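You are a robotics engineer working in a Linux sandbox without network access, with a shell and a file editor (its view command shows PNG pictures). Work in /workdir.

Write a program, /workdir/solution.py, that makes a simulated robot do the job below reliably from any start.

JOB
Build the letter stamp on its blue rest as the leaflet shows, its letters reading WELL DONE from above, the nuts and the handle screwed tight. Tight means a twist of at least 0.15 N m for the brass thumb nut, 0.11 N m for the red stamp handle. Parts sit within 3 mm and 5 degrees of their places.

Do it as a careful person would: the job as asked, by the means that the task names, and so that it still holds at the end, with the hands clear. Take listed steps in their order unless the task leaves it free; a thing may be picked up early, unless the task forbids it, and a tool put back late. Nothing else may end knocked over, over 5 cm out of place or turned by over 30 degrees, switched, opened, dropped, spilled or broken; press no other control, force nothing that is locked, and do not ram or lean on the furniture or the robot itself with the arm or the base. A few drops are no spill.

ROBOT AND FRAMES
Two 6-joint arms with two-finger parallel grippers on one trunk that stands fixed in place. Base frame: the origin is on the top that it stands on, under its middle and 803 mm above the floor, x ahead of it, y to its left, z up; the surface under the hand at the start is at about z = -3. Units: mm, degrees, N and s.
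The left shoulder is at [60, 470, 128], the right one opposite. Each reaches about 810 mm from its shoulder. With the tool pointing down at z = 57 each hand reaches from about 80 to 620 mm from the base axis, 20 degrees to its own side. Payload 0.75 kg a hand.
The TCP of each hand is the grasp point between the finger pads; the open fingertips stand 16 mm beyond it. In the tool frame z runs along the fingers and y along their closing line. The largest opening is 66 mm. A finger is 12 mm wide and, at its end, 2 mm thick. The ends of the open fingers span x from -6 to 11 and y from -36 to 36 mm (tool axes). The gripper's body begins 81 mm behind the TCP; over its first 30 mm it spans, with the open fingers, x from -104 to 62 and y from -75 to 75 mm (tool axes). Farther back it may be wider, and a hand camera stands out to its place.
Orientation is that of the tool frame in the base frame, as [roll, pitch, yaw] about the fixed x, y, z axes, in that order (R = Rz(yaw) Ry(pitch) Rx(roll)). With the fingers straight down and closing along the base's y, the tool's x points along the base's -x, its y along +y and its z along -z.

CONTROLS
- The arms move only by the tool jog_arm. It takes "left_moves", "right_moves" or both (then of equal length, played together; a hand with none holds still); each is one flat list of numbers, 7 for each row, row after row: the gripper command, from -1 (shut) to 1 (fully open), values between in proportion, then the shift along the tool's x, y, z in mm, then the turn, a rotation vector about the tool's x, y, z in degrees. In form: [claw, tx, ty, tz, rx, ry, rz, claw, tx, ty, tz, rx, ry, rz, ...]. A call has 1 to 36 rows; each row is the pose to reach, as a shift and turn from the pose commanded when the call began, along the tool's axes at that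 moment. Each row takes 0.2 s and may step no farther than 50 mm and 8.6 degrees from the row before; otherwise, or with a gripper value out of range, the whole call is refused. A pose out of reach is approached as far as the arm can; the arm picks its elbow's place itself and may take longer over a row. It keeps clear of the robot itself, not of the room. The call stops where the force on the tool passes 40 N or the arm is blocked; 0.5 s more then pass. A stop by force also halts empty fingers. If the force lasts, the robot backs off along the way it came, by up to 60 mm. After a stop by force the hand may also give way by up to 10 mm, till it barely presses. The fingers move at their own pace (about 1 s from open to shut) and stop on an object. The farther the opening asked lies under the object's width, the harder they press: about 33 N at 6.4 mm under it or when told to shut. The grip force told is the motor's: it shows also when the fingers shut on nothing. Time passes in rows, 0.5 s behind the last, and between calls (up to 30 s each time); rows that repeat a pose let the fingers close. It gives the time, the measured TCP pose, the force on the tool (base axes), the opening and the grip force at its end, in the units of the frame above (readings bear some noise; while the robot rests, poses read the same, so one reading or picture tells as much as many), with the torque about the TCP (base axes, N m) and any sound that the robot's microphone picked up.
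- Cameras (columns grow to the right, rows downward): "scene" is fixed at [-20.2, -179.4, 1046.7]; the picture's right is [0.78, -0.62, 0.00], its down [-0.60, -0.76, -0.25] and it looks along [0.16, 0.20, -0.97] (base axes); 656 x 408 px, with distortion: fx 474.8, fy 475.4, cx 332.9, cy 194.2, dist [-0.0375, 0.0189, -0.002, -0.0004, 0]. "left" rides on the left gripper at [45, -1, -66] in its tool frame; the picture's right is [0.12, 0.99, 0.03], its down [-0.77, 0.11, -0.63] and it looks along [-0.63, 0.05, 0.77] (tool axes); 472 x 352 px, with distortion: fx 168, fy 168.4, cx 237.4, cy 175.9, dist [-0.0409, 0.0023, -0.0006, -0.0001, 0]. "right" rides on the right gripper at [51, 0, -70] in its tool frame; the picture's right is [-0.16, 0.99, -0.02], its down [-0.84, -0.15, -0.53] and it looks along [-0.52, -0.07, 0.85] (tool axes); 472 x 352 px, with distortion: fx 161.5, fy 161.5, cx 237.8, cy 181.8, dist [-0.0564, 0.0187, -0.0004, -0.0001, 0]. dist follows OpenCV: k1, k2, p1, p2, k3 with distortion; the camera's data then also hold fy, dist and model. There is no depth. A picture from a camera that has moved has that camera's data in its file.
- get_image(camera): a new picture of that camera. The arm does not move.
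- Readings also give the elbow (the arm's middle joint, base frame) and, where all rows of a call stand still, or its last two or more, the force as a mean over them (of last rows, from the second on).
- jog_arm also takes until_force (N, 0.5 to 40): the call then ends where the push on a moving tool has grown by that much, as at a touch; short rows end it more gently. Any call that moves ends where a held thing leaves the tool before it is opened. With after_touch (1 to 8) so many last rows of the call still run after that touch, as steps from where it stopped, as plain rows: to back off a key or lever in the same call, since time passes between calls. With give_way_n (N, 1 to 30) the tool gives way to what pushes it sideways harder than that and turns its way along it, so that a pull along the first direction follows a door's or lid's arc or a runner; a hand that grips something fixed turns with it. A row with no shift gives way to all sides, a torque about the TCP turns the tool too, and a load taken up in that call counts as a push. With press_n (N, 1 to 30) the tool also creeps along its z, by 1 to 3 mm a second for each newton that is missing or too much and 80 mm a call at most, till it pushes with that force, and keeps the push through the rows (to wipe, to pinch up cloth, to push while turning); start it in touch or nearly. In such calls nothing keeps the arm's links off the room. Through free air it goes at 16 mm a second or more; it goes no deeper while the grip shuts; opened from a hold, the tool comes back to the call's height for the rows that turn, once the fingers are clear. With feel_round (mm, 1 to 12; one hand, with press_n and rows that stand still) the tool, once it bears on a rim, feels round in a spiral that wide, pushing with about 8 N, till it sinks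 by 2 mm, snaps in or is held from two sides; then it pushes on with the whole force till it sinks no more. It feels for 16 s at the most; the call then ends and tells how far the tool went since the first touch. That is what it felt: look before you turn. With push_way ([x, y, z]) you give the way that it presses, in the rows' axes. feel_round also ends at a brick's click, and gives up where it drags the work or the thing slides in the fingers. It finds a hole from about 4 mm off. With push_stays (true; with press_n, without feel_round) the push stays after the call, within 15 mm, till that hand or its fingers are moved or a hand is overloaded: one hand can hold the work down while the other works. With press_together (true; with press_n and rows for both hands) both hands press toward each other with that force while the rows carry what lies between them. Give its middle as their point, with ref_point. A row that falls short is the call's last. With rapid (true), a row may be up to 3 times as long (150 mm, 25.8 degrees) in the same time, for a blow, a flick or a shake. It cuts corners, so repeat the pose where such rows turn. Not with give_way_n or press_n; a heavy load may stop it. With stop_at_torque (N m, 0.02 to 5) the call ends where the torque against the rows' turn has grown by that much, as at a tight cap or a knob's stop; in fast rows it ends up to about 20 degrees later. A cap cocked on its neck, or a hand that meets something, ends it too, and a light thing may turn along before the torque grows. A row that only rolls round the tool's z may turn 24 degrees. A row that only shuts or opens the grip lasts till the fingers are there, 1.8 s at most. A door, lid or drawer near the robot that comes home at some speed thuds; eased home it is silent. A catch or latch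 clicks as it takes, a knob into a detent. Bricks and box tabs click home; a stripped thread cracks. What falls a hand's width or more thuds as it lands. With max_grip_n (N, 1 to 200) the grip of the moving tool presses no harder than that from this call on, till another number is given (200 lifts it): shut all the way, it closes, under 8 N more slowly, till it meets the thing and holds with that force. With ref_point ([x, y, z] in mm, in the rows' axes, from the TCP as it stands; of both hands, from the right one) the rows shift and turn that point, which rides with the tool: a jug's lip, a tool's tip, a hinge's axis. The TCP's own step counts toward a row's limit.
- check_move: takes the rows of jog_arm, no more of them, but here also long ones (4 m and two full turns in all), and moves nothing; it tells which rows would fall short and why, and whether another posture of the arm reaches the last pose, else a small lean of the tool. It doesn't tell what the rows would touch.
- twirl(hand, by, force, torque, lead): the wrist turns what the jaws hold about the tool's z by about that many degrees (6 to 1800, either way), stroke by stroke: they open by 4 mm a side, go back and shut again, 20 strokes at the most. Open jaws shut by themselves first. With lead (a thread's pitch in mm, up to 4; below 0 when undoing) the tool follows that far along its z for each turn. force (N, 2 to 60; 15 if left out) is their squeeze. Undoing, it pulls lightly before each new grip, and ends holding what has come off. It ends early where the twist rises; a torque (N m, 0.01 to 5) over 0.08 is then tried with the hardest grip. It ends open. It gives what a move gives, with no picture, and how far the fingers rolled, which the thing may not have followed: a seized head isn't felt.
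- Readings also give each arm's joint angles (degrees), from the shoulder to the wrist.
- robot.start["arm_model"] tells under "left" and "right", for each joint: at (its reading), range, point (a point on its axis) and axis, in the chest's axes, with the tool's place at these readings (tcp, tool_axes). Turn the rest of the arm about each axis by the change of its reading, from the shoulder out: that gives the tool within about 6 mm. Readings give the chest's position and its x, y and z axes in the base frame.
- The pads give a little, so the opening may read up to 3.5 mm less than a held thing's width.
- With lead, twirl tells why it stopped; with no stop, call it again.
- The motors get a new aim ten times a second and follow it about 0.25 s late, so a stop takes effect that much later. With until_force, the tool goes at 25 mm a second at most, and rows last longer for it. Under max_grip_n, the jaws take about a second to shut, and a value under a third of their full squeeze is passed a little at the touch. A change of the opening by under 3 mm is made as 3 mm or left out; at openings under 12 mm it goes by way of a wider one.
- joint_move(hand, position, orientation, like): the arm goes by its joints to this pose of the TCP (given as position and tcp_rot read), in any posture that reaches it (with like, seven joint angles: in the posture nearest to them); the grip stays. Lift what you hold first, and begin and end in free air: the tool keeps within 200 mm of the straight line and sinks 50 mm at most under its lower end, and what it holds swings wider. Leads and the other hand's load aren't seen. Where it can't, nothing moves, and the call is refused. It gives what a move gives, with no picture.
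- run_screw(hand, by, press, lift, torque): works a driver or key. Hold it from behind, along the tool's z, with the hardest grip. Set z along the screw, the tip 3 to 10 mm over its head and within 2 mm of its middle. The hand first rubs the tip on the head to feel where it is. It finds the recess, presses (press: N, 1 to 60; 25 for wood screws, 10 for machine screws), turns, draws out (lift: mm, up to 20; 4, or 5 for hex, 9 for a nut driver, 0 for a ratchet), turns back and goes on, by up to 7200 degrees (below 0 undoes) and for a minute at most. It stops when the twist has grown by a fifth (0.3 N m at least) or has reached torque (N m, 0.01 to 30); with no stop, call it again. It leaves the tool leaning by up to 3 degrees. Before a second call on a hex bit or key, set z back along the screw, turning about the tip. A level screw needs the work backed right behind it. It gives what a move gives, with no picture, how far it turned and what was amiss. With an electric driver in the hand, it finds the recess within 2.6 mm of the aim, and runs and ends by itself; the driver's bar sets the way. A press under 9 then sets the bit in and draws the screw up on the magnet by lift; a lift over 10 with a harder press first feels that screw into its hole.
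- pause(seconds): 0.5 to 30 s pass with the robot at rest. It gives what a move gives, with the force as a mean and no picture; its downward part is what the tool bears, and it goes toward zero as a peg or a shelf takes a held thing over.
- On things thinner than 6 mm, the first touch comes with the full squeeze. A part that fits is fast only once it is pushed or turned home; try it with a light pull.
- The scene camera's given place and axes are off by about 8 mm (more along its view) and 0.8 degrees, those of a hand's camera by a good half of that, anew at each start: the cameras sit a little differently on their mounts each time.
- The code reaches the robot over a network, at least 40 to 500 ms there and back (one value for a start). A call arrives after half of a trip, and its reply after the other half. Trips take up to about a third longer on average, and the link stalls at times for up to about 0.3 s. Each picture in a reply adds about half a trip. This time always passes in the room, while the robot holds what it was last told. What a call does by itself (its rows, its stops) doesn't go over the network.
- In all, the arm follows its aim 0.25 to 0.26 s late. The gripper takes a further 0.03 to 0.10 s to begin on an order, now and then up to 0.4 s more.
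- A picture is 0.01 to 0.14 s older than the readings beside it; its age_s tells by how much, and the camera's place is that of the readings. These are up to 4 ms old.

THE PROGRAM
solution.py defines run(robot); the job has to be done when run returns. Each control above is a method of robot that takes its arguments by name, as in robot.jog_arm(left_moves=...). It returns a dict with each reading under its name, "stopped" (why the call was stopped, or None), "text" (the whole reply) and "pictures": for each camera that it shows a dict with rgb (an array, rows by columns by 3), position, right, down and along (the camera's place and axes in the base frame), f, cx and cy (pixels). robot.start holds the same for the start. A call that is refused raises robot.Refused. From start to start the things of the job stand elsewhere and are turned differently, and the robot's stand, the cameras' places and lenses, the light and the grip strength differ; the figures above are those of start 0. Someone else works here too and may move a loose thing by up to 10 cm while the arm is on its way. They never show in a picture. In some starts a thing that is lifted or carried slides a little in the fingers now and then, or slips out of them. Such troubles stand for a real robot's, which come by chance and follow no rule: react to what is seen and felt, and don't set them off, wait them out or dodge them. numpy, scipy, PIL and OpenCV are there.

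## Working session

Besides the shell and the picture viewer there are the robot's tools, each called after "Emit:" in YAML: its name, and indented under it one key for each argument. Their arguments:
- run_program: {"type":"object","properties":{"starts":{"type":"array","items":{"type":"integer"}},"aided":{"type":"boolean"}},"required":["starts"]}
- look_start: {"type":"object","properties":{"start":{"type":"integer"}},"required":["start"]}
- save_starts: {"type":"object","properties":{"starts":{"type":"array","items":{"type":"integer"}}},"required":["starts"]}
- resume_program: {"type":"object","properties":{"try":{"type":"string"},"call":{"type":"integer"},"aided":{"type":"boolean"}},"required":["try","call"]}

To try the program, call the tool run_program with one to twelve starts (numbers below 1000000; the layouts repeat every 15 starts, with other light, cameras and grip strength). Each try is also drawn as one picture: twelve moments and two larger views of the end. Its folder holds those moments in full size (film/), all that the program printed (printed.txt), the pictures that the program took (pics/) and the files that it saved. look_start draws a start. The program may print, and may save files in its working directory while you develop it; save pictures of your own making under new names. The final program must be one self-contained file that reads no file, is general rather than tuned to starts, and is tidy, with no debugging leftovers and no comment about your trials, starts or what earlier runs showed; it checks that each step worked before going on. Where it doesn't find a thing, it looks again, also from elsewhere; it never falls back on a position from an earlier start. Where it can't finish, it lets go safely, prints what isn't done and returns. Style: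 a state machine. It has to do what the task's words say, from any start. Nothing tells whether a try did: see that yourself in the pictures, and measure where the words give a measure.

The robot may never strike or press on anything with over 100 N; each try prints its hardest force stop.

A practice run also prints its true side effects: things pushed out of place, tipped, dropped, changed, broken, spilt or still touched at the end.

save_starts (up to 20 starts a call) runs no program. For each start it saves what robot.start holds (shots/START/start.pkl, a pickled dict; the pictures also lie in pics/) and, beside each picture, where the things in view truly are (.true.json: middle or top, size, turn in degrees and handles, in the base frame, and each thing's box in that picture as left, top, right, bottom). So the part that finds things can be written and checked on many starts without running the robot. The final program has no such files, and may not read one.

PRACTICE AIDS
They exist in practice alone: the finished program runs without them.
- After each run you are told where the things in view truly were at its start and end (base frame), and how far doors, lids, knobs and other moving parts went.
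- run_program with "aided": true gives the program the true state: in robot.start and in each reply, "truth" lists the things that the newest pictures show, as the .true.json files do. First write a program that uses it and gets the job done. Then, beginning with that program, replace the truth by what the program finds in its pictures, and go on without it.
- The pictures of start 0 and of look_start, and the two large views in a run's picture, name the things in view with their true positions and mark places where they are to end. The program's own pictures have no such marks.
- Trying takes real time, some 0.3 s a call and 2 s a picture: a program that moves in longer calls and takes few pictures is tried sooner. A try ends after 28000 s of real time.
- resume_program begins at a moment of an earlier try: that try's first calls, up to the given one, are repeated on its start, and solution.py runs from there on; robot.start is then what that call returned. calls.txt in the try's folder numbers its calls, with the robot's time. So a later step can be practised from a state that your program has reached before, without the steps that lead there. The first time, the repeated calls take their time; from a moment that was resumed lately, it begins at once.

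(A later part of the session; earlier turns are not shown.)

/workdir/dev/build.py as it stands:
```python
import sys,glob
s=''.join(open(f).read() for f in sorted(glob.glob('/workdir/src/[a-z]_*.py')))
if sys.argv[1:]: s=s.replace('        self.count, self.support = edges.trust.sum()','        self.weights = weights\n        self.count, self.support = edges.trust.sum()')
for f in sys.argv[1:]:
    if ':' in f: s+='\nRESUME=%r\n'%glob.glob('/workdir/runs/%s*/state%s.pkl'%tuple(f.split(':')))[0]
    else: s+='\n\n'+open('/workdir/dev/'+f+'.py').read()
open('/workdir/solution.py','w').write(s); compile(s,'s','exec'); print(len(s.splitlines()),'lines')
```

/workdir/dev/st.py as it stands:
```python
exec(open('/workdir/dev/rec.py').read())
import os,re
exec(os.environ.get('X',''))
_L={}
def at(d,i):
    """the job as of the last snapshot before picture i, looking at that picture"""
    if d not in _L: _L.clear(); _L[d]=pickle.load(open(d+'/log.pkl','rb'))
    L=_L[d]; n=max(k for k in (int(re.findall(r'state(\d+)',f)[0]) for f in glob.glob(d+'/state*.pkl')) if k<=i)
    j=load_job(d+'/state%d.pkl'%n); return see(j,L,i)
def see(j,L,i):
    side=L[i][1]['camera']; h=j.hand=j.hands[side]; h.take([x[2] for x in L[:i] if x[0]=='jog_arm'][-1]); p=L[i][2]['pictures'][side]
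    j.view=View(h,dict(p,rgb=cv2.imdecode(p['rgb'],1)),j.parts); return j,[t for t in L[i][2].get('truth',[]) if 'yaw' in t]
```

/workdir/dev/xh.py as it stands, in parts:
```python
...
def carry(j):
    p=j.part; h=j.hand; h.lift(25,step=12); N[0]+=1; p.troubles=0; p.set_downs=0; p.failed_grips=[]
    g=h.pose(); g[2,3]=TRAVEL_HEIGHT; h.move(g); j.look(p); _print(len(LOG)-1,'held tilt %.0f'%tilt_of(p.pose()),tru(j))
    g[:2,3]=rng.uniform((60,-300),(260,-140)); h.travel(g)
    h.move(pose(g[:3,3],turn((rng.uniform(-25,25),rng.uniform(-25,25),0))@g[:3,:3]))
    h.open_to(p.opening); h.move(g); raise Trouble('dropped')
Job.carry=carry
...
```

```bash
cd /workdir && cat src/h_parts.py src/g_find.py dev/spy.py dev/xm.py
```

```text
# ------------------------------------------------------------------- parts

class Part:
    """A part whose pose is kept relative to what carries it: the table, another part or a hand.

    It is laid out shelf above the table; fallen, it may lie at one of the tilts and show a sole
    of another colour. Its place in the stamp is home, a point of its base, at any of its turns.
    It is gripped with the fingertips at the height tip, and meets its base entry above its place.
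    """

    side, shelf, sole, tilts = "right", 0.0, 0.0, ()
    shaky, slack, size_doubt, sizes = 1.0, 0.0, 0.05, (1.0,)
    period, turns = 180, (0, 180)
    opening = parting = WIDEST
    sink, torque, letter = 4.0, None, None

    def __init__(self, belief, base=None, home=None):
        self.belief, self.base, self.home, self.members = belief, base, home, (self,)
        self.carrier, self.seat, self.offset = None, np.zeros(3), pose()
        self.rise, self.tight = 0.0, False
        self.hint, self.troubles, self.set_downs, self.failed_grips = None, 0, 0, []
        belief.reset((self, "size"), [self.size_doubt])

    @property
    def large(self):
        return self.shape.radius > 50

    @property
    def known(self):
        return self.carrier is not None and self.carrier.known

    @property
    def placed(self):
        return self.carrier is not None and self.carrier is self.base

    @property
    def done(self):
        return self.placed and (self.tight or not self.torque)

    def scale(self):
        return 1 + self.belief["scale"][0] / 100

    def size(self):
        """The scale at which it appears in pictures, where rounded edges mislead."""
        return self.scale() + self.belief[self, "size"][0] / 100

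    def pose(self):
        if self.carrier is None:
            raise Trouble("it is not known where the %s is" % self.name)
        return self.carrier.pose() @ pose(self.seat * self.scale()) @ self.offset @ nudge(self.belief[self])

    def point(self, x=0.0, y=0.0, z=0.0):
        """The pose of a point of the part, given in nominal mm."""
        return self.pose() @ pose(np.multiply((x, y, z), self.scale()))

    def target(self):
        return self.base.point(*self.home)

    def off_place(self):
        return (inv(self.target()) @ self.pose())[:3, 3]

    def found_in_place(self):
        """Whether it was found in its place, or on the thread above it."""
        x, y, z = self.off_place()
        turned = abs(wrap(yaw_of(inv(self.target()) @ self.pose()) - np.array(self.turns))).min()
        return np.hypot(x, y) < 3 and tilt_of(self.pose()) < 3 and (z < self.entry + 2 if self.torque else z < 3 - self.large and turned < 10)

    def at_thread(self):
        """Whether it is so near its thread that it may have caught."""
        return bool(self.torque) and self.base.known and norm(self.off_place()[:2]) < 8 and self.off_place()[2] < self.entry + 9

    def off_thread(self):
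        """Below zero where its hole has gone over the stud: the higher and the farther aside, the more."""
        return self.off_place()[2] - self.entry * self.scale() + norm(self.off_place()[:2]) / 2

    def grip(self, yaw, shift=PAD_MIDDLE, lean=0.0):
        return flat(z=self.tip * self.scale(), yaw=yaw) @ leaning(lean) @ DOWN @ flat(-shift, 0, -TIP)

    def grips(self):
        """The tool's possible poses on the part, each with a cost."""
        return [(self.grip(yaw, shift), abs(shift) / 5) for yaw in (0, 180) for shift in (0, 15, -15, 30, -30)]

    def put(self, carrier, seat, offset, spread):
        self.carrier, self.seat, self.offset = carrier, np.array(seat, float), offset
        self.belief.reset(self, spread)

    def put_in_place(self):
        """It sits in its place, or as far up its thread as it has still to be turned."""
        if self.torque and not self.placed:
            self.rise = np.clip(self.off_place()[2] + 0.5, 0, self.entry - self.sink)
        self.put(self.base, self.home, flat(z=max(self.rise, 0)), self.play)

    def lose(self):
        self.hint, self.carrier, self.tight = self.pose()[:2, 3], None, False

    def stir(self, share=1.0):
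        """It may have slid since it was last seen: in its place within its play, else freely."""
        if self.placed:
            self.belief.fade(self, self.play, np.sqrt(1 - share ** 2))
        elif isinstance(self.carrier, Hand):
            self.belief.loosen(self, share * np.array([3, 0.2, 4, 0.3, 3, 0.5]))
        else:
            self.belief.loosen(self, share * np.array([4, 4, 0.2, 0.1, 0.1, min(200 / self.shape.radius, 8)]))


class Rest(Part):
    name, shape, colour, skin = "rest", rest_shape(), (-151, 0.32), polygon(74)
    rim = np.vstack([rectangle(length, REST_WIDTH - 6) for length in (30, 90, 150, 170)])
    sizes = (0.88, 0.92, 0.96, 1.0, 1.04, 1.08)  # It is looked for before the scale is known.


class Frame(Part):
    name, shape, colour, skin = "frame", frame_shape(), (60, 0.16), polygon(10) * (8, 1)
    shelf, width, tip, entry = RUNNER_TOP, FRAME_WIDTH, 1.0, WALL_TOP - LEDGE_TOP
    play = (1.5, 1.5, 0.2, 0.15, 0.1, 1.0)


class Plate(Part):
    name, shape, colour, skin = "plate", plate_shape(), (30, 0.5), polygon(36) * (2.5, 1)
    shelf, width, tip, entry = RUNNER_TOP, PLATE_WIDTH, -1.0, STUD_TOP - COLLAR_TOP
    play = (0.45, 0.45, 0.2, 0.2, 0.1, 0.4)


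class Block(Part):
    COLOURS = {"W": (9, 0.68), "E": (51, 0.71), "L": (111, 0.52), "D": (-140, 0.45), "O": (26, 0.67), "N": (-71, 0.37)}
    side, skin = "left", np.vstack([rectangle(14.2, width) for width in (3, 8, 13)])
    shelf, shaky, size_doubt, period = BOARD_TOP, 12.0, 1.0, 90
    sole, tilts = STEM_WIDTH, (22, 45, 65, 85, 112, 140, 180)
    width, tip, entry, opening, parting = 16.3, STEM_TOP + 2, STEM_TOP, 31.0, 23.0
    play = (0.5, 0.5, 0.3, 0.2, 0.2, 2.0)

    def __init__(self, belief, base, home, letter):
        super().__init__(belief, base, home)
        self.name, self.letter = "letter " + letter, letter
        self.shape, self.colour = block_shape(letter), self.COLOURS[letter]
        self.turns = (0, 180) if letter in "ON" else (0,)

    def grips(self):
        return [(self.grip(yaw, lean=lean), abs(lean) / 2) for yaw in range(0, 360, 90) for lean in (0, 7, -7)]


class Nut(Part):
    name, shape, colour, skin = "nut", nut_shape(), (47, 0.66), polygon(15)
    shaky, size_doubt, period, turns = 12.0, 1.0, 1, range(0, 360, 10)
    width, tip, entry, opening, parting = 21.0, 4.0, STUD_TOP - COLLAR_TOP - PLATE_THICK, 30.0, 37.0
    shelf, tilts = BOARD_TOP, (20, 40, 65, 90, 115, 140, 160, 180)
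    sink, torque, notch, last_turns = 1.2, 0.15, 6.0, 2.3
    play = (0.3, 0.3, 0.6, 0.2, 0.2, 12)

    def grips(self):
        return [(self.grip(yaw), 0) for yaw in range(0, 360, 15)]


class Handle(Nut):
    name, shape, colour, skin = "handle", handle_shape(), (7, 0.7), polygon(22)
    width, tip, entry, opening, parting = 30.0, 25.0, PLATE_STUD_TOP - PLATE_THICK, 44.0, 46.0
    tilts, sink, torque, notch, last_turns = (30, 55, 79, 100, 125), 3.5, 0.11, 2.0, -1.0


# ----------------------------------------------------------------- finding

GREY = np.float32([0.3, 0.5, 0.2])


def by_score(guess):
    return guess[0]


def chroma(rgb):
    """Colours as complex numbers: the angle is the hue, the length the saturation."""
    return rgb @ np.exp(1j * np.radians([0, 120, 240])) / (np.maximum(rgb.max(-1), 0) + 8)


def likeness(rgb, colour):
    """From 0 to 1: how like a colour, given as hue and saturation, these values are."""
    hue, saturation = colour
    off = chroma(rgb) * np.exp(-1j * np.radians(hue)) - saturation
    glare = 0.7 * (rgb[..., 1] > 235)
    return np.maximum((1 + (off.real / (0.1 + 0.4 * saturation)) ** 2 + (off.imag / 0.17) ** 2) ** -2, glare)


def face_values(view, part, placed, points):
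    """The picture at a grid of points on the top of a part at this pose."""
    points = np.insert(points, 2, part.shape.middle[2], axis=-1) * part.size()
    return view.picture.sample(view.picture.project(apply(inv(view.camera()) @ placed, points)))


def read_letter(view, block, placed):
    """How well the likeliest letter matches the top of a block, that letter, and its turn."""
    ticks = np.arange(-20, 21) / 2
    face = face_values(view, block, placed, np.dstack(np.meshgrid(ticks, ticks))) @ GREY
    matches = []
    for letter, quarters in itertools.product(STROKES, range(4)):
        sheet = np.rot90(cv2.GaussianBlur(np.float32(glyph(letter)), None, 12)[60:-60:10, 60:-60:10], -quarters)
        match = cv2.matchTemplate(face, sheet * (-1 if letter in DARK_LETTERS else 1), cv2.TM_CCOEFF_NORMED)
        matches.append((match.max(), letter, 90 * quarters % (180 if letter in "ON" else 360)))
    return max(matches)


def shows_nut_top(view, nut, placed):
    """Whether a plain face with a dark hole is there; a nut that has strayed may show its ringed underside instead."""
    rings = np.arange(4.6, 8.7, 0.8)[:, None, None] * polygon(2, sides=24)
    face, hole = (np.log(np.maximum(face_values(view, nut, placed, rings * size) @ GREY, 0) + 10) for size in (1, 0.3))
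    ringed = np.diff(face, 2, axis=0).std() > 0.0135 * view.picture.faint and nut.hint is not None
    return face.std() < 0.2 and face.mean() - np.percentile(hole, 20) > 0.2 and not ringed


class Chart:
    """A picture laid flat on a level plane, with holes and the borders of a part's colour marked in it."""

    WAYS = 16

    def __init__(self, view, part, middle, reach):
        self.view, self.part, self.middle = view, part, np.array(middle, float)
        self.grain = 2.0 if part.large else 0.75
        self.margin = int((part.shape.radius + 10) / self.grain)
        self.cells = int(reach / self.grain)
        spots = apply(inv(view.camera()), self.grid(self.cells + self.margin))
        pixels = view.picture.project(spots)
        self.rgb = cv2.GaussianBlur(view.picture.sample(pixels), None, 0.6)
        seen = (view.picture.sample(pixels, view.clear()) > 0.5) & view.picture.inside(pixels) & (spots[..., 2] > 20)
        like, shade = np.float32(likeness(self.rgb, part.colour)), np.log(np.maximum(self.rgb, 0) + 20)

        def moved(image, way):
            return np.roll(image, -np.rint([way.real, way.imag]).astype(int), (0, 1))

        def differs(first, second):
            change = np.square(first - second).sum(2)
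            return change / (change + 0.06)

        dip = ndimage.maximum_filter(ndimage.black_tophat(shade.mean(2), 11), 3) ** 2
        self.holes = np.where(seen, dip / (dip + 0.1), np.float32(0.2))
        self.borders = []
        for way in np.exp(2j * np.pi * np.arange(self.WAYS) / self.WAYS):
            border = differs(shade, moved(shade, 4 * way)) * (1 - 0.6 * differs(moved(shade, 1.5j * way), moved(shade, -1.5j * way)))
            self.borders.append(np.where(seen & moved(seen, 4 * way), like * border, np.float32(0.08)))

    def grid(self, cells):
        ticks = np.arange(-cells, cells + 1) * self.grain
        x, y = np.meshgrid(ticks, ticks, indexing="ij")
        return np.dstack([x, y, 0 * x]) + self.middle

    def shifted(self, placed, cell):
        return flat(*np.subtract(cell, self.cells) * self.grain) @ placed

    def cover(self, placed, size=1.0):
        """The cells that the part covers at this pose; and the eye and the cells in the part's axes."""
        size *= self.part.scale()
        eye, plane = (apply(inv(placed), points) / size for points in (self.view.camera()[:3, 3], self.grid(self.margin)))
        return self.part.shape.hides(eye, (2 * plane - eye).reshape(-1, 3)).reshape(plane.shape[:2]), eye, plane

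    def match(self, placed, size):
        """How well the part's outline and holes fit, for each shift of it from this upright pose."""
        mask, _, plane = self.cover(placed, size)
        depth = ndimage.distance_transform_edt(mask)
        inward = np.gradient(ndimage.gaussian_filter(np.float32(mask), 1.5))
        ring = np.argwhere((depth > 1.9) & (depth < 2.9))
        ring = ring[np.argsort(np.arctan2(*(ring - ring.mean(0)).T))][::1 + len(ring) // 90]
        size, sides = 2 * self.cells + 1, ([], [], [], [])
        for i, j in ring:
            way = np.degrees(np.arctan2(-inward[1][i, j], -inward[0][i, j]))
            sides[round((way - yaw_of(placed)) / 90) % 4].append(self.borders[round(way / 360 * self.WAYS)][i:i + size, j:j + size])
        score = np.mean([np.log(sum(side) / len(side) + 1e-3) for side in sides if side], axis=0)
        for hole in self.part.shape.holes:
            i, j = np.unravel_index(norm(plane - hole).argmin(), mask.shape)
            score += np.log(self.holes[i:i + size, j:j + size] + 0.2) / len(self.part.shape.holes) / 2
        return np.exp(score)

    def upright(self, floor):
        """The likeliest poses of the part standing on the floor, each with its score."""
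        poses = [flat(*self.middle[:2], floor, yaw) for yaw in range(0, self.part.period, 5 if self.part.large else 15)]
        scores = np.max([[self.match(placed, size) for placed in poses] for size in self.part.sizes], axis=0)
        best = scores.max(0)
        peaks = np.argwhere(best == ndimage.maximum_filter(best, 11))
        peaks = sorted(map(tuple, peaks), key=lambda peak: -best[peak])[:6]
        return [(best[i, j], self.shifted(poses[scores[:, i, j].argmax()], (i, j))) for i, j in peaks]

    def fallen(self):
        """The poses, at any tilt, that best cover the patch of the part's colour in the middle, each with its score."""
        part, middle = self.part, self.cells + self.margin
        core, ground = np.s_[middle - 12:middle + 13, middle - 12:middle + 13], np.median(self.rgb, axis=(0, 1))
        brighter = np.clip(6 * (self.rgb.max(2) / (ground.max() + 1) - 1.1), 0, 1)
        like = (likeness(self.rgb, part.colour) * np.maximum(brighter, 1 - likeness(ground, part.colour) / 2))[core]
        if np.percentile(like, 75) < 0.25:
            return []
        body = chroma(np.median(self.rgb[core][like >= np.percentile(like, 65)], axis=0))

        def alike(rgb):
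            off = (chroma(rgb) - body) * np.exp(-1j * np.angle(body))
            return 1 / (1 + ((off.real / 0.17) ** 2 + (off.imag / 0.1) ** 2) ** 2)

        patch = ndimage.grey_closing(alike(self.rgb) * np.maximum(brighter, 1 - 2 * alike(ground)), 5)

        def guess(placed):
            mask, eye, plane = self.cover(placed)
            sole = abs(eye + (plane - eye) * eye[2] / (eye[2] - plane[..., 2:])).max(2) < part.sole / 2 * (eye[2] < 0)
            inside = mask & ~sole
            around = ndimage.maximum_filter(mask, 9) & ~inside
            scores = cv2.matchTemplate(np.float32(patch), np.float32(inside / inside.sum() - around / around.sum()), cv2.TM_CCORR)
            return scores.max(), self.shifted(placed, np.unravel_index(scores.argmax(), scores.shape))

        found = []
        for tilt in part.tilts:
            guesses = [guess(flat(*self.middle, yaw) @ leaning(tilt) @ flat(*-part.shape.middle / 2, spin))
                       for yaw in range(0, 360, 15) for spin in range(0, part.period, 45)]
            found += sorted(guesses, key=by_score)[-6:]
        return [(score, placed) for score, placed in found if score > 0.56]

    def stands_alone(self):
        """Whether some small thing lies in the middle, with bare ground all round it."""
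        away = norm(self.grid(self.cells + self.margin) - self.middle)
        contrast = ndimage.gaussian_gradient_magnitude(self.rgb @ GREY, 1)
        return np.percentile(contrast[away < 12], 85) > 2.3 * np.percentile(contrast[abs(away - 24) < 3], 97)
import pickle,traceback,time as _time
np.set_printoptions(suppress=True,precision=1,linewidth=200)
WALL=[0,0];LOG=[];TXT=[''];J=[None];TRUTH=[[]]
def say(*a): TXT.append(' '.join(str(x) for x in a))
def add(*a): TXT[-1]+=' '+' '.join(str(x) for x in a)
def fm(v,p=1): return '('+' '.join('%.*f'%(p,x) for x in v)+')'
class Spy:
    def __init__(s,robot): s.r=robot; s.start=robot.start; s.Refused=robot.Refused; LOG.append(('start',{},robot.start))
    def __getattr__(s,n):
        def f(**k):
            t=_time.time(); r=getattr(s.r,n)(**k); q=dict(r); WALL[n=='get_image']+=_time.time()-t
            if n!='get_image': q.pop('pictures',0)
            else:
                q['pictures']={c:dict(p,rgb=cv2.imencode('.png',np.asarray(p['rgb'],np.uint8))[1]) for c,p in r['pictures'].items()}; TRUTH[0]=r.get('truth',[])
            LOG.append((n,k,q))
            x={a[:30]:str(r[a])[:80] for a in r if not a.startswith(('stopped in','stops so','left_','right_','chest','clock','text','pictures','truth')) and 'joints allow' not in a and r[a]}
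            if x: say('   #',len(LOG)-1,x)
            return r
        return f
def wrapm(cls,name,after=None,before=None):
    old=getattr(cls,name)
    def new(s,*a,**k):
        if before: before(s,*a,**k)
        r=old(s,*a,**k)
        if after: after(s,r,*a,**k)
        return r
    new.__name__=name; setattr(cls,name,new)
FITS=[]
def _fit(f,r,view,thing):
    if f.count and (thing.name!='fingers' or f.support<.6 or f.surprise>3): add('%s:%d/%.2f/%.1f'%(thing.name[-1] if 'letter' in thing.name else thing.name[:2],f.count,f.support,f.surprise)+('m%.1f'%f.marks if f.marks<.6 else ''))
    if f.count: FITS.append((len(LOG)-1,thing.name,np.float16(f.edges.pixels),np.float16(f.weights/f.edges.trust)))
wrapm(Fit,'__init__',_fit)
def _look(j,r,*p):
    o=j.part
    if r: add('MISSING',[x.name for x in r])
    if o.carrier is j.hand: add('hand',fm(six_of(inv(j.hand.pose()@DOWN)@o.pose())[:3]),'%.1f'%tilt_of(inv(j.hand.pose()@DOWN)@o.pose()))
    if o.known and o.base and o.base.known and norm(o.off_place())<60: add('off',fm(o.off_place()))
    if j.plate.placed and j.frame in p: add('fz',fm(j.belief[j.frame][2:5]))
wrapm(Bench,'look',_look,lambda j,*p:say(' look',len(LOG)))
wrapm(Hand,'move',lambda h,r,*g,**k:say('  go',len(LOG)-1,h.side[0],fm(h.pose()[:3,3],0),'err',fm(h.pose()[:3,3]-g[-1][:3,3]),'%.1f'%norm(turn_of(inv(g[-1])@h.pose())),'F',fm(h.reply[h.side+'_ft_force'],0),'j7 %.0f'%h.angles[5]))
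for _n in('twist','swing','wind'): wrapm(Hand,_n,lambda h,r,by,*a,**k:say('  twist',len(LOG)-1,'%.0f'%by,'j7 %.1f'%h.angles[5],'M %.2f lag %.1f'%(h.torque(),six_of(inv(h.read)@h.aim)[5]),'w',h.opening,'F',fm(h.reply[h.side+'_ft_force'],0),fm(h.pose()[:3,3]-J[0].part.target()[:3,3])))
wrapm(Hand,'open_to',lambda h,r,w,**k:say('  claw',len(LOG)-1,'%.0f'%w,h.opening,h.reply[h.side+'_grasp_force']))
wrapm(Bench,'guesses',lambda j,r,p,*a,**k:add('| guess',*['%.2f@%d,%d'%(g[0],*g[1][:2,3]) for g in r[:3]]))
wrapm(Bench,'find',lambda j,r,p:say('FOUND',p.name,fm(p.pose()[:3,3]),'%.0f'%yaw_of(p.pose()),'tilt %.0f'%tilt_of(p.pose())),lambda j,p:say('FIND',p.name))
for _n in('get_bearings','grasp','carry','seat','screw','tighten','push_home','make_room','centre','check_letters','check_stamp','release','recover','finish','give_up','set_down'):
    if hasattr(Job,_n): wrapm(Job,_n,None,lambda j,_n=_n:say(_n.upper(),j.part.name,'t=%.0f'%(j.hand or j.hands['left']).reply['clock'],'s=%.3f'%j.part.scale()))
wrapm(Job,'is_fast',lambda j,r:j.part.torque and say('  is_fast',r))
_print=print
def print(*a):
    say('!!',*a); _print(len(LOG)-1,*a)
    if sys.exc_info()[1] is not None and not isinstance(sys.exc_info()[1],Trouble): say(traceback.format_exc()); _print(traceback.format_exc()[-400:])
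RESUME=None; FIRST='choose'
class Pk(pickle.Pickler):
    def persistent_id(s,o):
        if isinstance(o,Spy): return 'robot'
        if isinstance(o,View): return 'none'
        if isinstance(o,type) and o.__module__==Job.__module__: return o.__name__
def _snap(j):
    if SNAP: Pk(open(SNAP+'/state%d.pkl'%(len(LOG)-1),'wb')).dump(j); say('SNAP',len(LOG)-1)
SNAP='.'; wrapm(Job,'choose',None,_snap)
def begin(spy):
    if RESUME:
        class Un(pickle.Unpickler):
            def persistent_load(s,n): return spy if n=='robot' else None if n=='none' else globals()[n]
        J[0]=Un(open(RESUME,'rb')).load(); LOG.extend([('skip',{},{})]*int(RESUME.split('state')[-1][:-4]))
        fresh=Rest(Belief()); J[0].stack=Stack(J[0].frame,J[0].plate)
        for b in J[0].blocks: b.shape=block_shape(b.letter)
        for p in J[0].parts:
            for k,v in fresh.__dict__.items(): p.__dict__.setdefault(k,v)
        J[0].run(getattr(J[0],FIRST))
    else: J[0]=Job(spy); J[0].run(J[0].get_bearings)
def run(robot):
    t0=_time.time()
    try: begin(Spy(robot))
    except BaseException: say(traceback.format_exc()); _print(traceback.format_exc()[-500:])
    finally:
        _print('calls',len(LOG),'pics',sum(x[0]=='get_image' for x in LOG),fm(WALL,0),'real %.0f cpu %.0f'%(_time.time()-t0,_time.process_time()))
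        pickle.dump(LOG,open('log.pkl','wb')); pickle.dump(EV,open('trace.pkl','wb')); pickle.dump(FITS,open('fits.pkl','wb')); open('say.txt','w').write('\n'.join(TXT)+'\n')
wrapm(Job,'choose_grip',lambda j,g:say('  grip yaw %.0f lean %.0f cramped %.0f'%(yaw_of(g@DOWN),tilt_of(g@DOWN),0)))

EV=[]; _depth=[0]
def _idx(p):
    j=J[0]; return p.side if isinstance(p,Hand) else 'table' if p is j.table else j.parts.index(j.plate if p is j.stack else p)
def _hook(cls,name,ev,quiet=False):
    old=getattr(cls,name)
    def new(s,*a,**k):
        if not _depth[0] and J[0]: EV.append(ev(s,*a,**k))
        _depth[0]+=quiet
        try: return old(s,*a,**k)
        finally: _depth[0]-=quiet
    new.__name__=name; setattr(cls,name,new)
import sys
_hook(Arm,'take',lambda h,r:('take',h.side,len(LOG)-1))
_hook(Bench,'look',lambda j,*p:('look',j.hand.side,len(LOG),[_idx(x) for x in p],_idx(j.part),[x.carrier is not None for x in j.parts],sys._getframe(2).f_code.co_name+'<'+sys._getframe(3).f_code.co_name),True)
_hook(Part,'put',lambda p,c,seat,off,sp:('put',_idx(p),_idx(c),seat,off,sp))
_hook(Part,'put_in_place',lambda p:('place',_idx(p),p.rise),True)
_hook(Job,'jostle',lambda j,*a:('jostle',_idx(j.part),*a),True)
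_hook(Fit,'accept',lambda f:('found',_idx(f.thing),f.placed))
_COL=[]
def _col(v,r,*a):
    _COL.append(r)
    if len(_COL)==3:
        a,b=norm(_COL[1]-_COL[0]),norm(_COL[2]-_COL[0]); ok=np.isfinite(a+b); say('  tug n',ok.sum(),'free %.2f fast %.2f'%(a[ok].mean(),b[ok].mean())); _COL.clear()
wrapm(View,'colours',_col)

def run(robot):
    import re
    job = Job(robot)
    for h in job.hands.values(): h.bend_elbow()
    job.use(None)
    h=job.hands['right']; out=open('trunk.txt','w')
    h.travel(flat(170,-170,108)@DOWN)
    for bearing in (-120,-90,-45,0,30):
      for z,lean in ((15,0),(50,0),(108,0),(15,20),(108,20)):
        row=[]
        for rel in range(0,360,30):
            u=np.array([np.cos(np.radians(bearing)),np.sin(np.radians(bearing))])
            gs=[flat(*u*r,z,bearing)@leaning(lean)@flat(yaw=rel)@DOWN for r in (190,40)]
            gs=[pose((170,-170,108),gs[0][:3,:3])]+gs
            r=robot.check_move(right_moves=np.ravel([np.r_[0,six_of(inv(h.aim)@g)] for g in gs]).tolist())['text']
            m=re.search(r'short: row 3 \(row 3: ([^;]*); short by ([\d.]+)',r)
            row.append('%d%s'%(40+float(m[2]),'' if 'body' in m[1] else '?') if m else '40' if 'every row' in r else 'x')
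        print(bearing,z,lean,':',*row,file=out)
    out.close()
```

```bash
cd /workdir && sed -e 's/^    g\[:2,3\]=rng.uniform((60,-300),(260,-140)); h.travel(g)$/    b=rng.uniform(-100,-50); r=rng.uniform(98,108); g=min((flat(r*np.cos(np.radians(b)),r*np.sin(np.radians(b)),60,y)@DOWN for y in range(0,360,15)),key=lambda g:h.cramped(h.angles_for(g))); h.travel(g); _print("drop at",fm(g[:2,3]))/' -e 's/^    h.move(pose(g\[:3,3\],turn.*$/    h.move(pose(g[:3,3],turn(rng.uniform(15,35)*np.array([-np.sin(np.radians(b)),np.cos(np.radians(b)),0]))@g[:3,:3]))/' dev/xh.py > dev/xn.py && sed -i 's/h.open_to(p.opening); h.move(g); raise/h.open_to(p.opening); raise/' dev/xn.py && tail -12 dev/xn.py && python dev/build.py spy xn
```

```text
T0=_time.time()
Job.choose=choose
def carry(j):
    p=j.part; h=j.hand; h.lift(25,step=12); N[0]+=1; p.troubles=0; p.set_downs=0; p.failed_grips=[]
    g=h.pose(); g[2,3]=TRAVEL_HEIGHT; h.move(g); j.look(p); _print(len(LOG)-1,'held tilt %.0f'%tilt_of(p.pose()),tru(j))
    b=rng.uniform(-100,-50); r=rng.uniform(98,108); g=min((flat(r*np.cos(np.radians(b)),r*np.sin(np.radians(b)),60,y)@DOWN for y in range(0,360,15)),key=lambda g:h.cramped(h.angles_for(g))); h.travel(g); _print("drop at",fm(g[:2,3]))
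    h.move(pose(g[:3,3],turn(rng.uniform(15,35)*np.array([-np.sin(np.radians(b)),np.cos(np.radians(b)),0]))@g[:3,:3]))
    h.open_to(p.opening); raise Trouble('dropped')
Job.carry=carry
def _sd(j): _print(len(LOG)-1,'set down')
wrapm(Job,'set_down',None,_sd)
Job.gets_home=lambda j,g:True
2091 lines
```

Emit:
run_program:
  starts: [119,104,103,116]
  aided: true

```text
start 119: the program ran to its end; ended at 597 s after 214 calls; force stops 0; side effects: none; picture: runs/067_start119/film.png
truly, at the start (base frame, mm): blue stamp rest middle [102.0, -15.0, 6.0], turned -90.0 degrees; white letter frame middle [77.0, -281.0, 31.0], turned 71.0 degrees; red letter block middle [122.0, 167.0, 16.0], turned -4.0 degrees; yellow letter block middle [72.0, 133.0, 16.0], turned -1.0 degrees; green letter block middle [84.0, 283.0, 16.0], turned -3.0 degrees; green letter block middle [131.0, 280.0, 16.0], turned -1.0 degrees; blue letter block middle [120.0, 129.0, 16.0], turned -95.0 degrees; orange letter block middle [78.0, 208.0, 16.0], turned 88.0 degrees; purple letter block middle [125.0, 204.0, 16.0], turned 86.0 degrees; yellow letter block middle [129.0, 242.0, 16.0], turned -2.0 degrees; brown back plate middle [166.0, -296.0, 20.0], turned 84.0 degrees; brass thumb nut middle [45.0, -195.0, 9.0], turned -94.0 degrees; brass thumb nut middle [5.0, -301.0, 9.0], turned 129.0 degrees; red stamp handle middle [25.0, -248.0, 23.0], turned -78.0 degrees; letter stamp leaflet middle [476.0, -9.0, 120.0], turned -83.0 degrees; blank white sheet middle [290.0, 305.0, -5.0], its own corners [[209.0, 405.0, -2.0], [224.0, 195.0, -1.0], [371.0, 206.0, -5.0], [356.0, 415.0, -5.0]], 100% lying open
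truly, at the end (base frame, mm): blue stamp rest middle [137.0, -26.0, 6.0], turned -88.0 degrees; white letter frame middle [77.0, -281.0, 31.0], turned 71.0 degrees; red letter block middle [122.0, 167.0, 16.0], turned -4.0 degrees; yellow letter block middle [72.0, 133.0, 16.0], turned -1.0 degrees; green letter block middle [84.0, 283.0, 16.0], turned -3.0 degrees; green letter block middle [131.0, 280.0, 16.0], turned -1.0 degrees; blue letter block middle [120.0, 129.0, 16.0], turned -95.0 degrees; orange letter block middle [78.0, 208.0, 16.0], turned 88.0 degrees; purple letter block middle [125.0, 204.0, 16.0], turned 86.0 degrees; yellow letter block middle [129.0, 242.0, 16.0], turned -2.0 degrees; brown back plate middle [167.0, -296.0, 20.0], turned 84.0 degrees; brass thumb nut middle [46.0, -195.0, 9.0], turned -94.0 degrees; brass thumb nut middle [16.0, -62.0, 1.0], turned 5.0 degrees; red stamp handle middle [26.0, -248.0, 23.0], turned -78.0 degrees; blank white sheet middle [290.0, 305.0, -5.0], its own corners [[209.0, 405.0, -2.0], [224.0, 195.0, -1.0], [371.0, 206.0, -5.0], [356.0, 415.0, -5.0]], 100% lying open; stamped sheet middle [320.0, -368.0, -5.0], its own corners [[222.0, -262.0, -2.0], [218.0, -474.0, -5.0], [422.0, -476.0, -1.0], [422.0, -261.0, -5.0]], 100% lying open
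truly, parts that move: red ink pad lid turns from 0 (shut) to 178 (open) degrees: -0 at the start, -0 to -0 on the way, -0 at the end
85 held tilt 0 ([7.0, -300.0, 94.0], 0)
drop at (36.5 -91.5)
88 nut: dropped
97 found (26 -77 -3) tilt 0 true ([30.0, -74.0, 1.0], 0)
106 held tilt 1 ([31.0, -74.0, 95.0], 0)
drop at (27.6 -103.3)
109 nut: dropped
118 found (12 -66 1) tilt 173 true ([16.0, -62.0, 1.0], 180)
123 nut: the right hand fell short
134 found (12 -65 -1) tilt 179 true ([16.0, -62.0, 1.0], 180)
136 nut: the right hand fell short
145 found (12 -65 -1) tilt 165 true ([16.0, -62.0, 1.0], 180)
150 nut: the right hand fell short
163 found (12 -67 1) tilt 173 true ([16.0, -62.0, 1.0], 180)
168 nut: the right hand fell short
179 found (12 -66 0) tilt 178 true ([16.0, -62.0, 1.0], 180)
181 nut: the right hand fell short
190 found (12 -66 -0) tilt 179 true ([16.0, -62.0, 1.0], 180)
195 nut: the right hand fell short
206 found (12 -66 -1) tilt 175 true ([16.0, -62.0, 1.0], 180)
211 nut: the right hand fell short
214 Not done: frame, letter W, letter E, letter L, letter L, letter D, letter O, letter N, letter E, plate, nut, nut, handle.
calls 215 pics 71 (502 52) real 609 cpu 49

start 104: the program ran to its end; ended at 1180 s after 500 calls; force stops 1, the hardest at 43 N; side effects: none; picture: runs/067_start104/film.png
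truly, at the start (base frame, mm): blue stamp rest middle [102.0, -15.0, 6.0], turned -90.0 degrees; white letter frame middle [77.0, -281.0, 31.0], turned 71.0 degrees; red letter block middle [122.0, 167.0, 16.0], turned -4.0 degrees; yellow letter block middle [72.0, 133.0, 16.0], turned -1.0 degrees; green letter block middle [84.0, 283.0, 16.0], turned -3.0 degrees; green letter block middle [131.0, 280.0, 16.0], turned -1.0 degrees; blue letter block middle [120.0, 129.0, 16.0], turned -95.0 degrees; orange letter block middle [78.0, 208.0, 16.0], turned 88.0 degrees; purple letter block middle [125.0, 204.0, 16.0], turned 86.0 degrees; yellow letter block middle [129.0, 242.0, 16.0], turned -2.0 degrees; brown back plate middle [166.0, -296.0, 20.0], turned 84.0 degrees; brass thumb nut middle [45.0, -195.0, 9.0], turned -94.0 degrees; brass thumb nut middle [5.0, -301.0, 9.0], turned 129.0 degrees; red stamp handle middle [25.0, -248.0, 23.0], turned -78.0 degrees; letter stamp leaflet middle [476.0, -9.0, 120.0], turned -83.0 degrees; blank white sheet middle [290.0, 305.0, -5.0], its own corners [[209.0, 405.0, -2.0], [224.0, 195.0, -1.0], [371.0, 206.0, -5.0], [356.0, 415.0, -5.0]], 100% lying open
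truly, at the end (base frame, mm): blue stamp rest middle [141.0, -25.0, 6.0], turned -89.0 degrees; white letter frame middle [76.0, -277.0, 31.0], turned 70.0 degrees; red letter block middle [122.0, 167.0, 16.0], turned -4.0 degrees; yellow letter block middle [72.0, 133.0, 16.0], turned -1.0 degrees; green letter block middle [84.0, 283.0, 16.0], turned -3.0 degrees; green letter block middle [131.0, 280.0, 16.0], turned -1.0 degrees; blue letter block middle [120.0, 129.0, 16.0], turned -95.0 degrees; orange letter block middle [78.0, 208.0, 16.0], turned 88.0 degrees; purple letter block middle [125.0, 204.0, 16.0], turned 86.0 degrees; yellow letter block middle [129.0, 242.0, 16.0], turned -2.0 degrees; brown back plate middle [168.0, -297.0, 20.0], turned 83.0 degrees; brass thumb nut middle [40.0, -193.0, 13.0], turned -90.0 degrees; brass thumb nut middle [245.0, -122.0, 6.0], turned 0.0 degrees; red stamp handle middle [27.0, -246.0, 23.0], turned -79.0 degrees; blank white sheet middle [290.0, 305.0, -5.0], its own corners [[209.0, 405.0, -2.0], [224.0, 195.0, -1.0], [371.0, 206.0, -5.0], [356.0, 415.0, -5.0]], 100% lying open; stamped sheet middle [320.0, -368.0, -5.0], its own corners [[222.0, -262.0, -2.0], [218.0, -474.0, -5.0], [422.0, -476.0, -1.0], [422.0, -261.0, -5.0]], 100% lying open
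truly, parts that move: red ink pad lid turns from 0 (shut) to 178 (open) degrees: -0 at the start, -0 to -0 on the way, -0 at the end
98 held tilt 0 ([6.0, -300.0, 94.0], 0)
drop at (10.2 -98.3)
101 nut: dropped
112 found (89 -301 7) tilt 180 true ([45.0, -195.0, 9.0], 0)
115 nut: stopped in row 14 (right hand): the force on the tool passed its limit at 43 N (the readings are from after the stop); the commanded pose is now the measured one
130 found (52 -193 2) tilt 174 true ([45.0, -194.0, 9.0], 0)
137 nut: the fingers did not get down beside it
249 found (128 246 -2) tilt 141 true ([4.0, -101.0, 6.0], 90)
250 nut: a place is out of the right hand's reach
270 found (74 143 -2) tilt 175 true ([4.0, -101.0, 6.0], 90)
270 nut: a place is out of the right hand's reach
297 found (6 -103 6) tilt 88 true ([4.0, -101.0, 6.0], 90)
308 set down
321 found (244 -135 5) tilt 0 true ([243.0, -132.0, 1.0], 0)
329 held tilt 1 ([243.0, -134.0, 92.0], 0)
drop at (20.2 -96.2)
332 nut: dropped
341 found (31 -142 -0) tilt 0 true ([29.0, -140.0, 1.0], 0)
350 held tilt 1 ([28.0, -139.0, 95.0], 0)
drop at (58.7 -83.8)
353 nut: dropped
384 found (17 -92 3) tilt 178 true None
394 set down
394 nut: the way is out of the right hand's reach
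394 set down
394 nut: the way is out of the right hand's reach
397 held tilt 177 ([18.0, -86.0, 98.0], 180)
drop at (20.0 -100.3)
402 nut: dropped
411 found (15 -93 0) tilt 172 true None
422 set down
434 found (245 -118 -2) tilt 179 true ([242.0, -115.0, 1.0], 180)
440 set down
498 found (128 242 1) tilt 129 true ([245.0, -122.0, 6.0], 90)
500 Not done: frame, letter W, letter E, letter L, letter L, letter D, letter O, letter N, letter E, plate, nut, nut, handle.
calls 501 pics 203 (1005 135) real 1299 cpu 153

start 103: the program ran to its end; ended at 901 s after 387 calls; force stops 1, the hardest at 48 N; side effects: none; picture: runs/067_start103/film.png
truly, at the start (base frame, mm): blue stamp rest middle [202.0, -59.0, 2.0], turned -103.0 degrees; white letter frame middle [58.0, -262.0, 28.0], turned 81.0 degrees; red letter block middle [146.0, 236.0, 12.0], turned -6.0 degrees; yellow letter block middle [106.0, 285.0, 12.0], turned 78.0 degrees; green letter block middle [129.0, 159.0, 12.0], turned -107.0 degrees; green letter block middle [89.0, 208.0, 12.0], turned 174.0 degrees; blue letter block middle [137.0, 197.0, 12.0], turned -19.0 degrees; orange letter block middle [72.0, 131.0, 12.0], turned 78.0 degrees; purple letter block middle [154.0, 275.0, 12.0], turned -103.0 degrees; yellow letter block middle [121.0, 120.0, 12.0], turned 164.0 degrees; brown back plate middle [144.0, -272.0, 17.0], turned 92.0 degrees; brass thumb nut middle [5.0, -191.0, 5.0], turned 68.0 degrees; brass thumb nut middle [-3.0, -309.0, 5.0], turned -102.0 degrees; red stamp handle middle [1.0, -250.0, 20.0], turned 171.0 degrees; red ink pad lid middle [462.0, 304.0, 2.0], turned to -0.0 degrees (shut 0.0, open 178.0); red ink pad middle [462.0, 303.0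, -4.0], turned -118.0 degrees
truly, at the end (base frame, mm): blue stamp rest middle [202.0, -59.0, 2.0], turned -103.0 degrees; white letter frame middle [59.0, -257.0, 28.0], turned 82.0 degrees; red letter block middle [146.0, 236.0, 12.0], turned -6.0 degrees; yellow letter block middle [106.0, 285.0, 12.0], turned 78.0 degrees; green letter block middle [129.0, 159.0, 12.0], turned -107.0 degrees; green letter block middle [89.0, 208.0, 12.0], turned 174.0 degrees; blue letter block middle [137.0, 197.0, 12.0], turned -19.0 degrees; orange letter block middle [72.0, 131.0, 12.0], turned 78.0 degrees; purple letter block middle [154.0, 275.0, 12.0], turned -103.0 degrees; yellow letter block middle [121.0, 120.0, 12.0], turned 164.0 degrees; brown back plate middle [144.0, -271.0, 17.0], turned 92.0 degrees; brass thumb nut middle [5.0, -190.0, 5.0], turned 68.0 degrees; brass thumb nut middle [11.0, -153.0, 2.0], turned 73.0 degrees; red stamp handle middle [1.0, -249.0, 20.0], turned 171.0 degrees; blank white sheet middle [307.0, 285.0, -9.0], its own corners [[232.0, 389.0, -7.0], [234.0, 179.0, -6.0], [382.0, 181.0, -9.0], [380.0, 391.0, -9.0]], 100% lying open; stamped sheet middle [296.0, -389.0, -9.0], its own corners [[205.0, -277.0, -7.0], [187.0, -488.0, -9.0], [391.0, -503.0, -6.0], [404.0, -289.0, -9.0]], 100% lying open
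truly, parts that move: red ink pad lid turns from 0 (shut) to 178 (open) degrees: -0 at the start, -0 to -0 on the way, -0 at the end
52 held tilt 1 ([-3.0, -308.0, 94.0], 1)
drop at (17.5 -103.6)
56 nut: dropped
65 found (14 -157 2) tilt 173 true ([11.0, -154.0, 2.0], 90)
67 nut: it is no longer where it lay
76 found (17 -156 6) tilt 165 true ([11.0, -154.0, 2.0], 90)
78 nut: it is no longer where it lay
153 found (18 -159 3) tilt 155 true ([11.0, -154.0, 2.0], 90)
159 nut: the fingers did not get down beside it
192 found (123 135 -9) tilt 112 true ([11.0, -154.0, 2.0], 90)
192 nut: a place is out of the right hand's reach
253 found (77 -283 5) tilt 171 true ([5.0, -190.0, 5.0], 0)
256 nut: stopped in row 13 (right hand): the force on the tool passed its limit at 48 N (the readings are from after the stop); the commanded pose is now the measured one
330 found (22 -160 9) tilt 164 true ([11.0, -153.0, 2.0], 90)
332 nut: it is no longer where it lay
385 found (125 131 -2) tilt 87 true ([11.0, -153.0, 2.0], 90)
385 nut: a place is out of the right hand's reach
387 Not done: frame, letter W, letter E, letter L, letter L, letter D, letter O, letter N, letter E, plate, nut, nut, handle.
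calls 388 pics 173 (715 127) real 983 cpu 135

start 116: the program ran to its end; ended at 350 s after 113 calls; force stops 0; side effects: none; picture: runs/067_start116/film.png
truly, at the start (base frame, mm): blue stamp rest middle [161.0, -4.0, 5.0], turned -84.0 degrees; white letter frame middle [85.0, -243.0, 30.0], turned 79.0 degrees; red letter block middle [80.0, 196.0, 15.0], turned -105.0 degrees; yellow letter block middle [92.0, 270.0, 15.0], turned -15.0 degrees; green letter block middle [27.0, 166.0, 15.0], turned 74.0 degrees; green letter block middle [52.0, 315.0, 15.0], turned -7.0 degrees; blue letter block middle [99.0, 307.0, 15.0], turned -106.0 degrees; orange letter block middle [40.0, 241.0, 15.0], turned -5.0 degrees; purple letter block middle [73.0, 159.0, 15.0], turned -7.0 degrees; yellow letter block middle [86.0, 233.0, 15.0], turned 80.0 degrees; brown back plate middle [173.0, -262.0, 19.0], turned 83.0 degrees; brass thumb nut middle [37.0, -176.0, 8.0], turned 41.0 degrees; brass thumb nut middle [26.0, -275.0, 8.0], turned -29.0 degrees; red stamp handle middle [26.0, -232.0, 23.0], turned 6.0 degrees; cream stamp middle [453.0, -513.0, 14.0], turned 99.0 degrees; cream stamp cap middle [453.0, -513.0, 0.0], turned 99.0 degrees
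truly, at the end (base frame, mm): blue stamp rest middle [161.0, -4.0, 5.0], turned -84.0 degrees; white letter frame middle [85.0, -243.0, 30.0], turned 79.0 degrees; red letter block middle [80.0, 196.0, 15.0], turned -105.0 degrees; yellow letter block middle [92.0, 270.0, 15.0], turned -15.0 degrees; green letter block middle [27.0, 166.0, 15.0], turned 74.0 degrees; green letter block middle [52.0, 315.0, 15.0], turned -7.0 degrees; blue letter block middle [99.0, 307.0, 15.0], turned -106.0 degrees; orange letter block middle [40.0, 241.0, 15.0], turned -5.0 degrees; purple letter block middle [73.0, 159.0, 15.0], turned -7.0 degrees; yellow letter block middle [86.0, 233.0, 15.0], turned 80.0 degrees; brown back plate middle [173.0, -262.0, 19.0], turned 83.0 degrees; brass thumb nut middle [25.0, -51.0, 1.0], turned 94.0 degrees; brass thumb nut middle [26.0, -275.0, 8.0], turned -29.0 degrees; red stamp handle middle [26.0, -232.0, 23.0], turned 6.0 degrees; blank white sheet middle [299.0, 353.0, -5.0], its own corners [[217.0, 451.0, -3.0], [234.0, 242.0, -2.0], [381.0, 254.0, -5.0], [365.0, 463.0, -5.0]], 100% lying open; stamped sheet middle [335.0, -320.0, -5.0], its own corners [[237.0, -215.0, -3.0], [234.0, -427.0, -5.0], [438.0, -427.0, -2.0], [436.0, -212.0, -5.0]], 100% lying open
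truly, parts that move: violet ink pad lid turns from 0 (shut) to 178 (open) degrees: -0 at the start, -0 to -0 on the way, -0 at the end; red ink pad lid turns from 0 (shut) to 178 (open) degrees: -0 at the start, -0 to -0 on the way, -0 at the end
50 held tilt 0 ([36.0, -177.0, 92.0], 0)
drop at (43.5 -88.3)
53 nut: dropped
62 found (28 -50 -0) tilt 173 true ([25.0, -51.0, 1.0], 180)
68 nut: the right hand fell short
79 found (29 -51 2) tilt 176 true ([25.0, -51.0, 1.0], 180)
84 nut: the right hand fell short
94 found (29 -50 -2) tilt 168 true ([25.0, -51.0, 1.0], 180)
99 nut: the right hand fell short
102 nut: stopped in row 20 (right hand): the arm was blocked (hand on the robot's body); the commanded pose is now the measured one
105 nut: stopped in row 11 (right hand): the arm was blocked (hand on the robot's body); the commanded pose is now the measured one
108 nut: stopped in row 10 (right hand): the arm was blocked (hand on the robot's body); the commanded pose is now the measured one
111 nut: stopped in row 9 (right hand): the arm was blocked (hand on the robot's body); the commanded pose is now the measured one
113 Not done: frame, letter W, letter E, letter L, letter L, letter D, letter O, letter N, letter E, plate, nut, nut, handle.
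calls 114 pics 34 (293 32) real 348 cpu 20
```

```bash
cd /workdir && python dev/build.py && cat dev/pq.py dev/na.py && grep -n "" runs/067_start103/say.txt | sed -n '/dropped/,+45p' | cut -c1-260
```

```text
1951 lines
# pq.py run from to x y z [half zoom cols max]: the program's pictures cropped round a world point
import sys,glob,json,cv2,numpy as np
d=glob.glob('/workdir/runs/%s*'%sys.argv[1])[0]; F=sorted(glob.glob(d+'/pics/*.png'),key=lambda f:int(f.split('/')[-1].split('_')[0]))
F=[f for f in F if not f.split('/')[-1].startswith('000')]
calls=[l.split() for l in open(d+'/calls.txt') if 'get_image' in l]
a,b=int(sys.argv[2]),int(sys.argv[3]); P=np.array(sys.argv[4:7],float); h,z,cols,mx=int(sys.argv[7]),float(sys.argv[8]),int(sys.argv[9]),int(sys.argv[10]); ims=[]; seen=[]
for f,c in zip(F,calls):
    if a<=int(c[0])<=b:
        p=json.load(open(f[:-3]+'json')); v=P-p['position']; q=[v@p[k] for k in('right','down','along')]
        u,w=int(p['cx']+p['f']*q[0]/q[2]),int(p['cy']+p['f']*q[1]/q[2])
        if q[2]<10 or not(h<u<472-h and h<w<230) or np.linalg.norm(v)>215 or any(np.linalg.norm(s-p['position'])<8 for s in seen): continue
        seen.append(np.array(p['position']))
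        im=cv2.imread(f)[w-h:w+h,u-h:u+h].astype(float)
        im=cv2.resize((255*np.clip(im/np.percentile(im,99.5),0,1)**.85).astype(np.uint8),None,fx=z,fy=z,interpolation=cv2.INTER_CUBIC); cv2.putText(im,c[0]+' d%d'%np.linalg.norm(v),(3,13),0,.45,(255,255,255),1); ims.append(im)
ims=ims[:mx]
while len(ims)%cols: ims.append(0*ims[0])
cv2.imwrite('/workdir/v/a.png',np.vstack([np.hstack(ims[i:i+cols]) for i in range(0,len(ims),cols)]))
exec(open('/workdir/dev/st.py').read())
import collections,multiprocessing as mp
OUT=pickle.load(open('/tmp/nuts2.pkl','rb'))
def one(k):
    r,i,name,spot,j=OUT[k]
    part=j.nuts[1]; part.hint=spot; part.carrier=None; part.shape=nut_shape()
    g=j.guesses(part,spot,25,j.floor_at(spot,part))[0]
    f=j.try_pose(part,g[1],(2.5,2.5,8,.1,.1,7))
    if not j.is_right(f): f=j.try_fallen(part,g[1])
    if not f: return None
    P=j.view.camera()@f.placed
    return '%s/%d:%.0f,%.0f,s%.2f'%(r[4:],i,tilt_of(P),np.degrees(np.arctan2(P[1,2],P[0,2])),f.support)
res=mp.Pool(2).map(one,range(len(OUT)))
G=collections.defaultdict(list)
for o,x in zip(OUT,res): G[o[2] if o[2][0]=='brass' else ('other',0),o[0]=='052_94'].append(x)
for k in sorted(G): print(k,'%d/%d'%(sum(map(bool,G[k])),len(G[k])),*filter(None,G[k]))
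70:!! nut: dropped
71:RECOVER nut t=133 s=1.027
72:  claw 57 37 36.7 0.1
73:  go 58 r (17 -102 108) err (0.9 1.0 -0.1) 0.2 F (-0 0 -3) j7 92
74:SNAP 58
75:FIND nut
76:  go 59 r (31 -120 129) err (0.9 1.1 -0.8) 0.1 F (-0 -3 -1) j7 45
77: look 60 | guess 0.29@17,-155 0.25@16,-163 0.22@19,-143
78:  go 61 r (28 -144 95) err (1.1 -0.3 0.5) 0.2 F (0 5 -2) j7 45
79: look 62 | guess 0.33@17,-157 0.26@16,-165 0.22@17,-148 nu:46/0.53/3.3 nu:46/0.35/2.2m0.2 nu:49/0.54/3.2 nu:74/0.47/2.2m0.4
80:  go 63 r (12 -140 95) err (0.1 -0.1 -0.3) 0.5 F (0 -3 -1) j7 -6
81: look 64
82: look 65 nu:62/0.39/3.3m0.2 nu:68/0.47/3.3m0.4
83:FOUND nut (14.0 -155.9 7.9) 175 tilt 173
84:GRASP nut t=148 s=1.027
85:  go 66 r (11 -154 38) err (-0.7 0.2 0.7) 0.3 F (-0 1 2) j7 9
86: look 67 nu:77/0.41/3.6m0.5 nu:81/0.35/2.9m0.4 MISSING ['nut']
87:!! nut: it is no longer where it lay
88:RECOVER nut t=154 s=1.027
89:  claw 68 37 36.7 0.0
90:  go 69 r (11 -154 108) err (0.3 -0.6 -0.3) 0.2 F (0 -0 -2) j7 8
91:SNAP 69
92:FIND nut
93:  go 70 r (25 -167 132) err (1.0 0.6 1.8) 0.2 F (-0 1 -2) j7 147
94: look 71 | guess 0.24@19,-153 0.20@7,-158 0.19@14,-164
95:  go 72 r (29 -164 95) err (-0.1 1.0 0.2) 0.2 F (-0 1 1) j7 146
96: look 73 | guess 0.26@21,-157 0.20@14,-163 0.19@4,-164 nu:47/0.35/1.8m0.2 nu:51/0.41/2.2m0.3 nu:49/0.32/2.6m0.3 nu:64/0.48/3.3m0.4
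97:  go 74 r (31 -155 94) err (0.7 -0.6 -0.6) 0.1 F (0 -2 1) j7 90
98: look 75
99: look 76 nu:62/0.47/1.1m0.4 nu:62/0.48/1.2m0.5
100:FOUND nut (15.8 -156.0 11.7) -172 tilt 165
101:GRASP nut t=173 s=1.027
102:  go 77 r (21 -153 41) err (0.3 -0.4 1.3) 0.7 F (0 0 2) j7 7
103: look 78 nu:69/0.40/5.2m0.3 nu:75/0.39/3.0m0.2 MISSING ['nut']
104:!! nut: it is no longer where it lay
105:RECOVER nut t=181 s=1.027
106:  claw 79 37 36.7 0.1
107:  go 80 r (22 -154 108) err (-0.5 -0.5 -0.3) 0.3 F (-0 0 -3) j7 7
108:SNAP 80
109:FIND nut
110:  go 81 r (30 -154 132) err (-1.0 1.7 2.4) 0.2 F (0 0 -2) j7 96
111: look 82 | guess 0.25@21,-158 0.20@21,-152 0.20@20,-146
112:  go 83 r (37 -159 95) err (0.6 0.3 0.1) 0.3 F (-1 0 2) j7 95
113: look 84 | guess 0.25@18,-158 0.21@18,-149 0.20@12,-149 nu:50/0.45/1.6m0.3 nu:43/0.42/2.9m0.5 nu:52/0.41/2.9m0.3 nu:63/0.43/2.0m0.2
114:  go 85 r (31 -231 130) err (1.2 -1.1 0.2) 0.2 F (0 3 0) j7 98
115: look 86 | guess 0.33@20,-162 0.21@8,-162 0.21@16,-170
```

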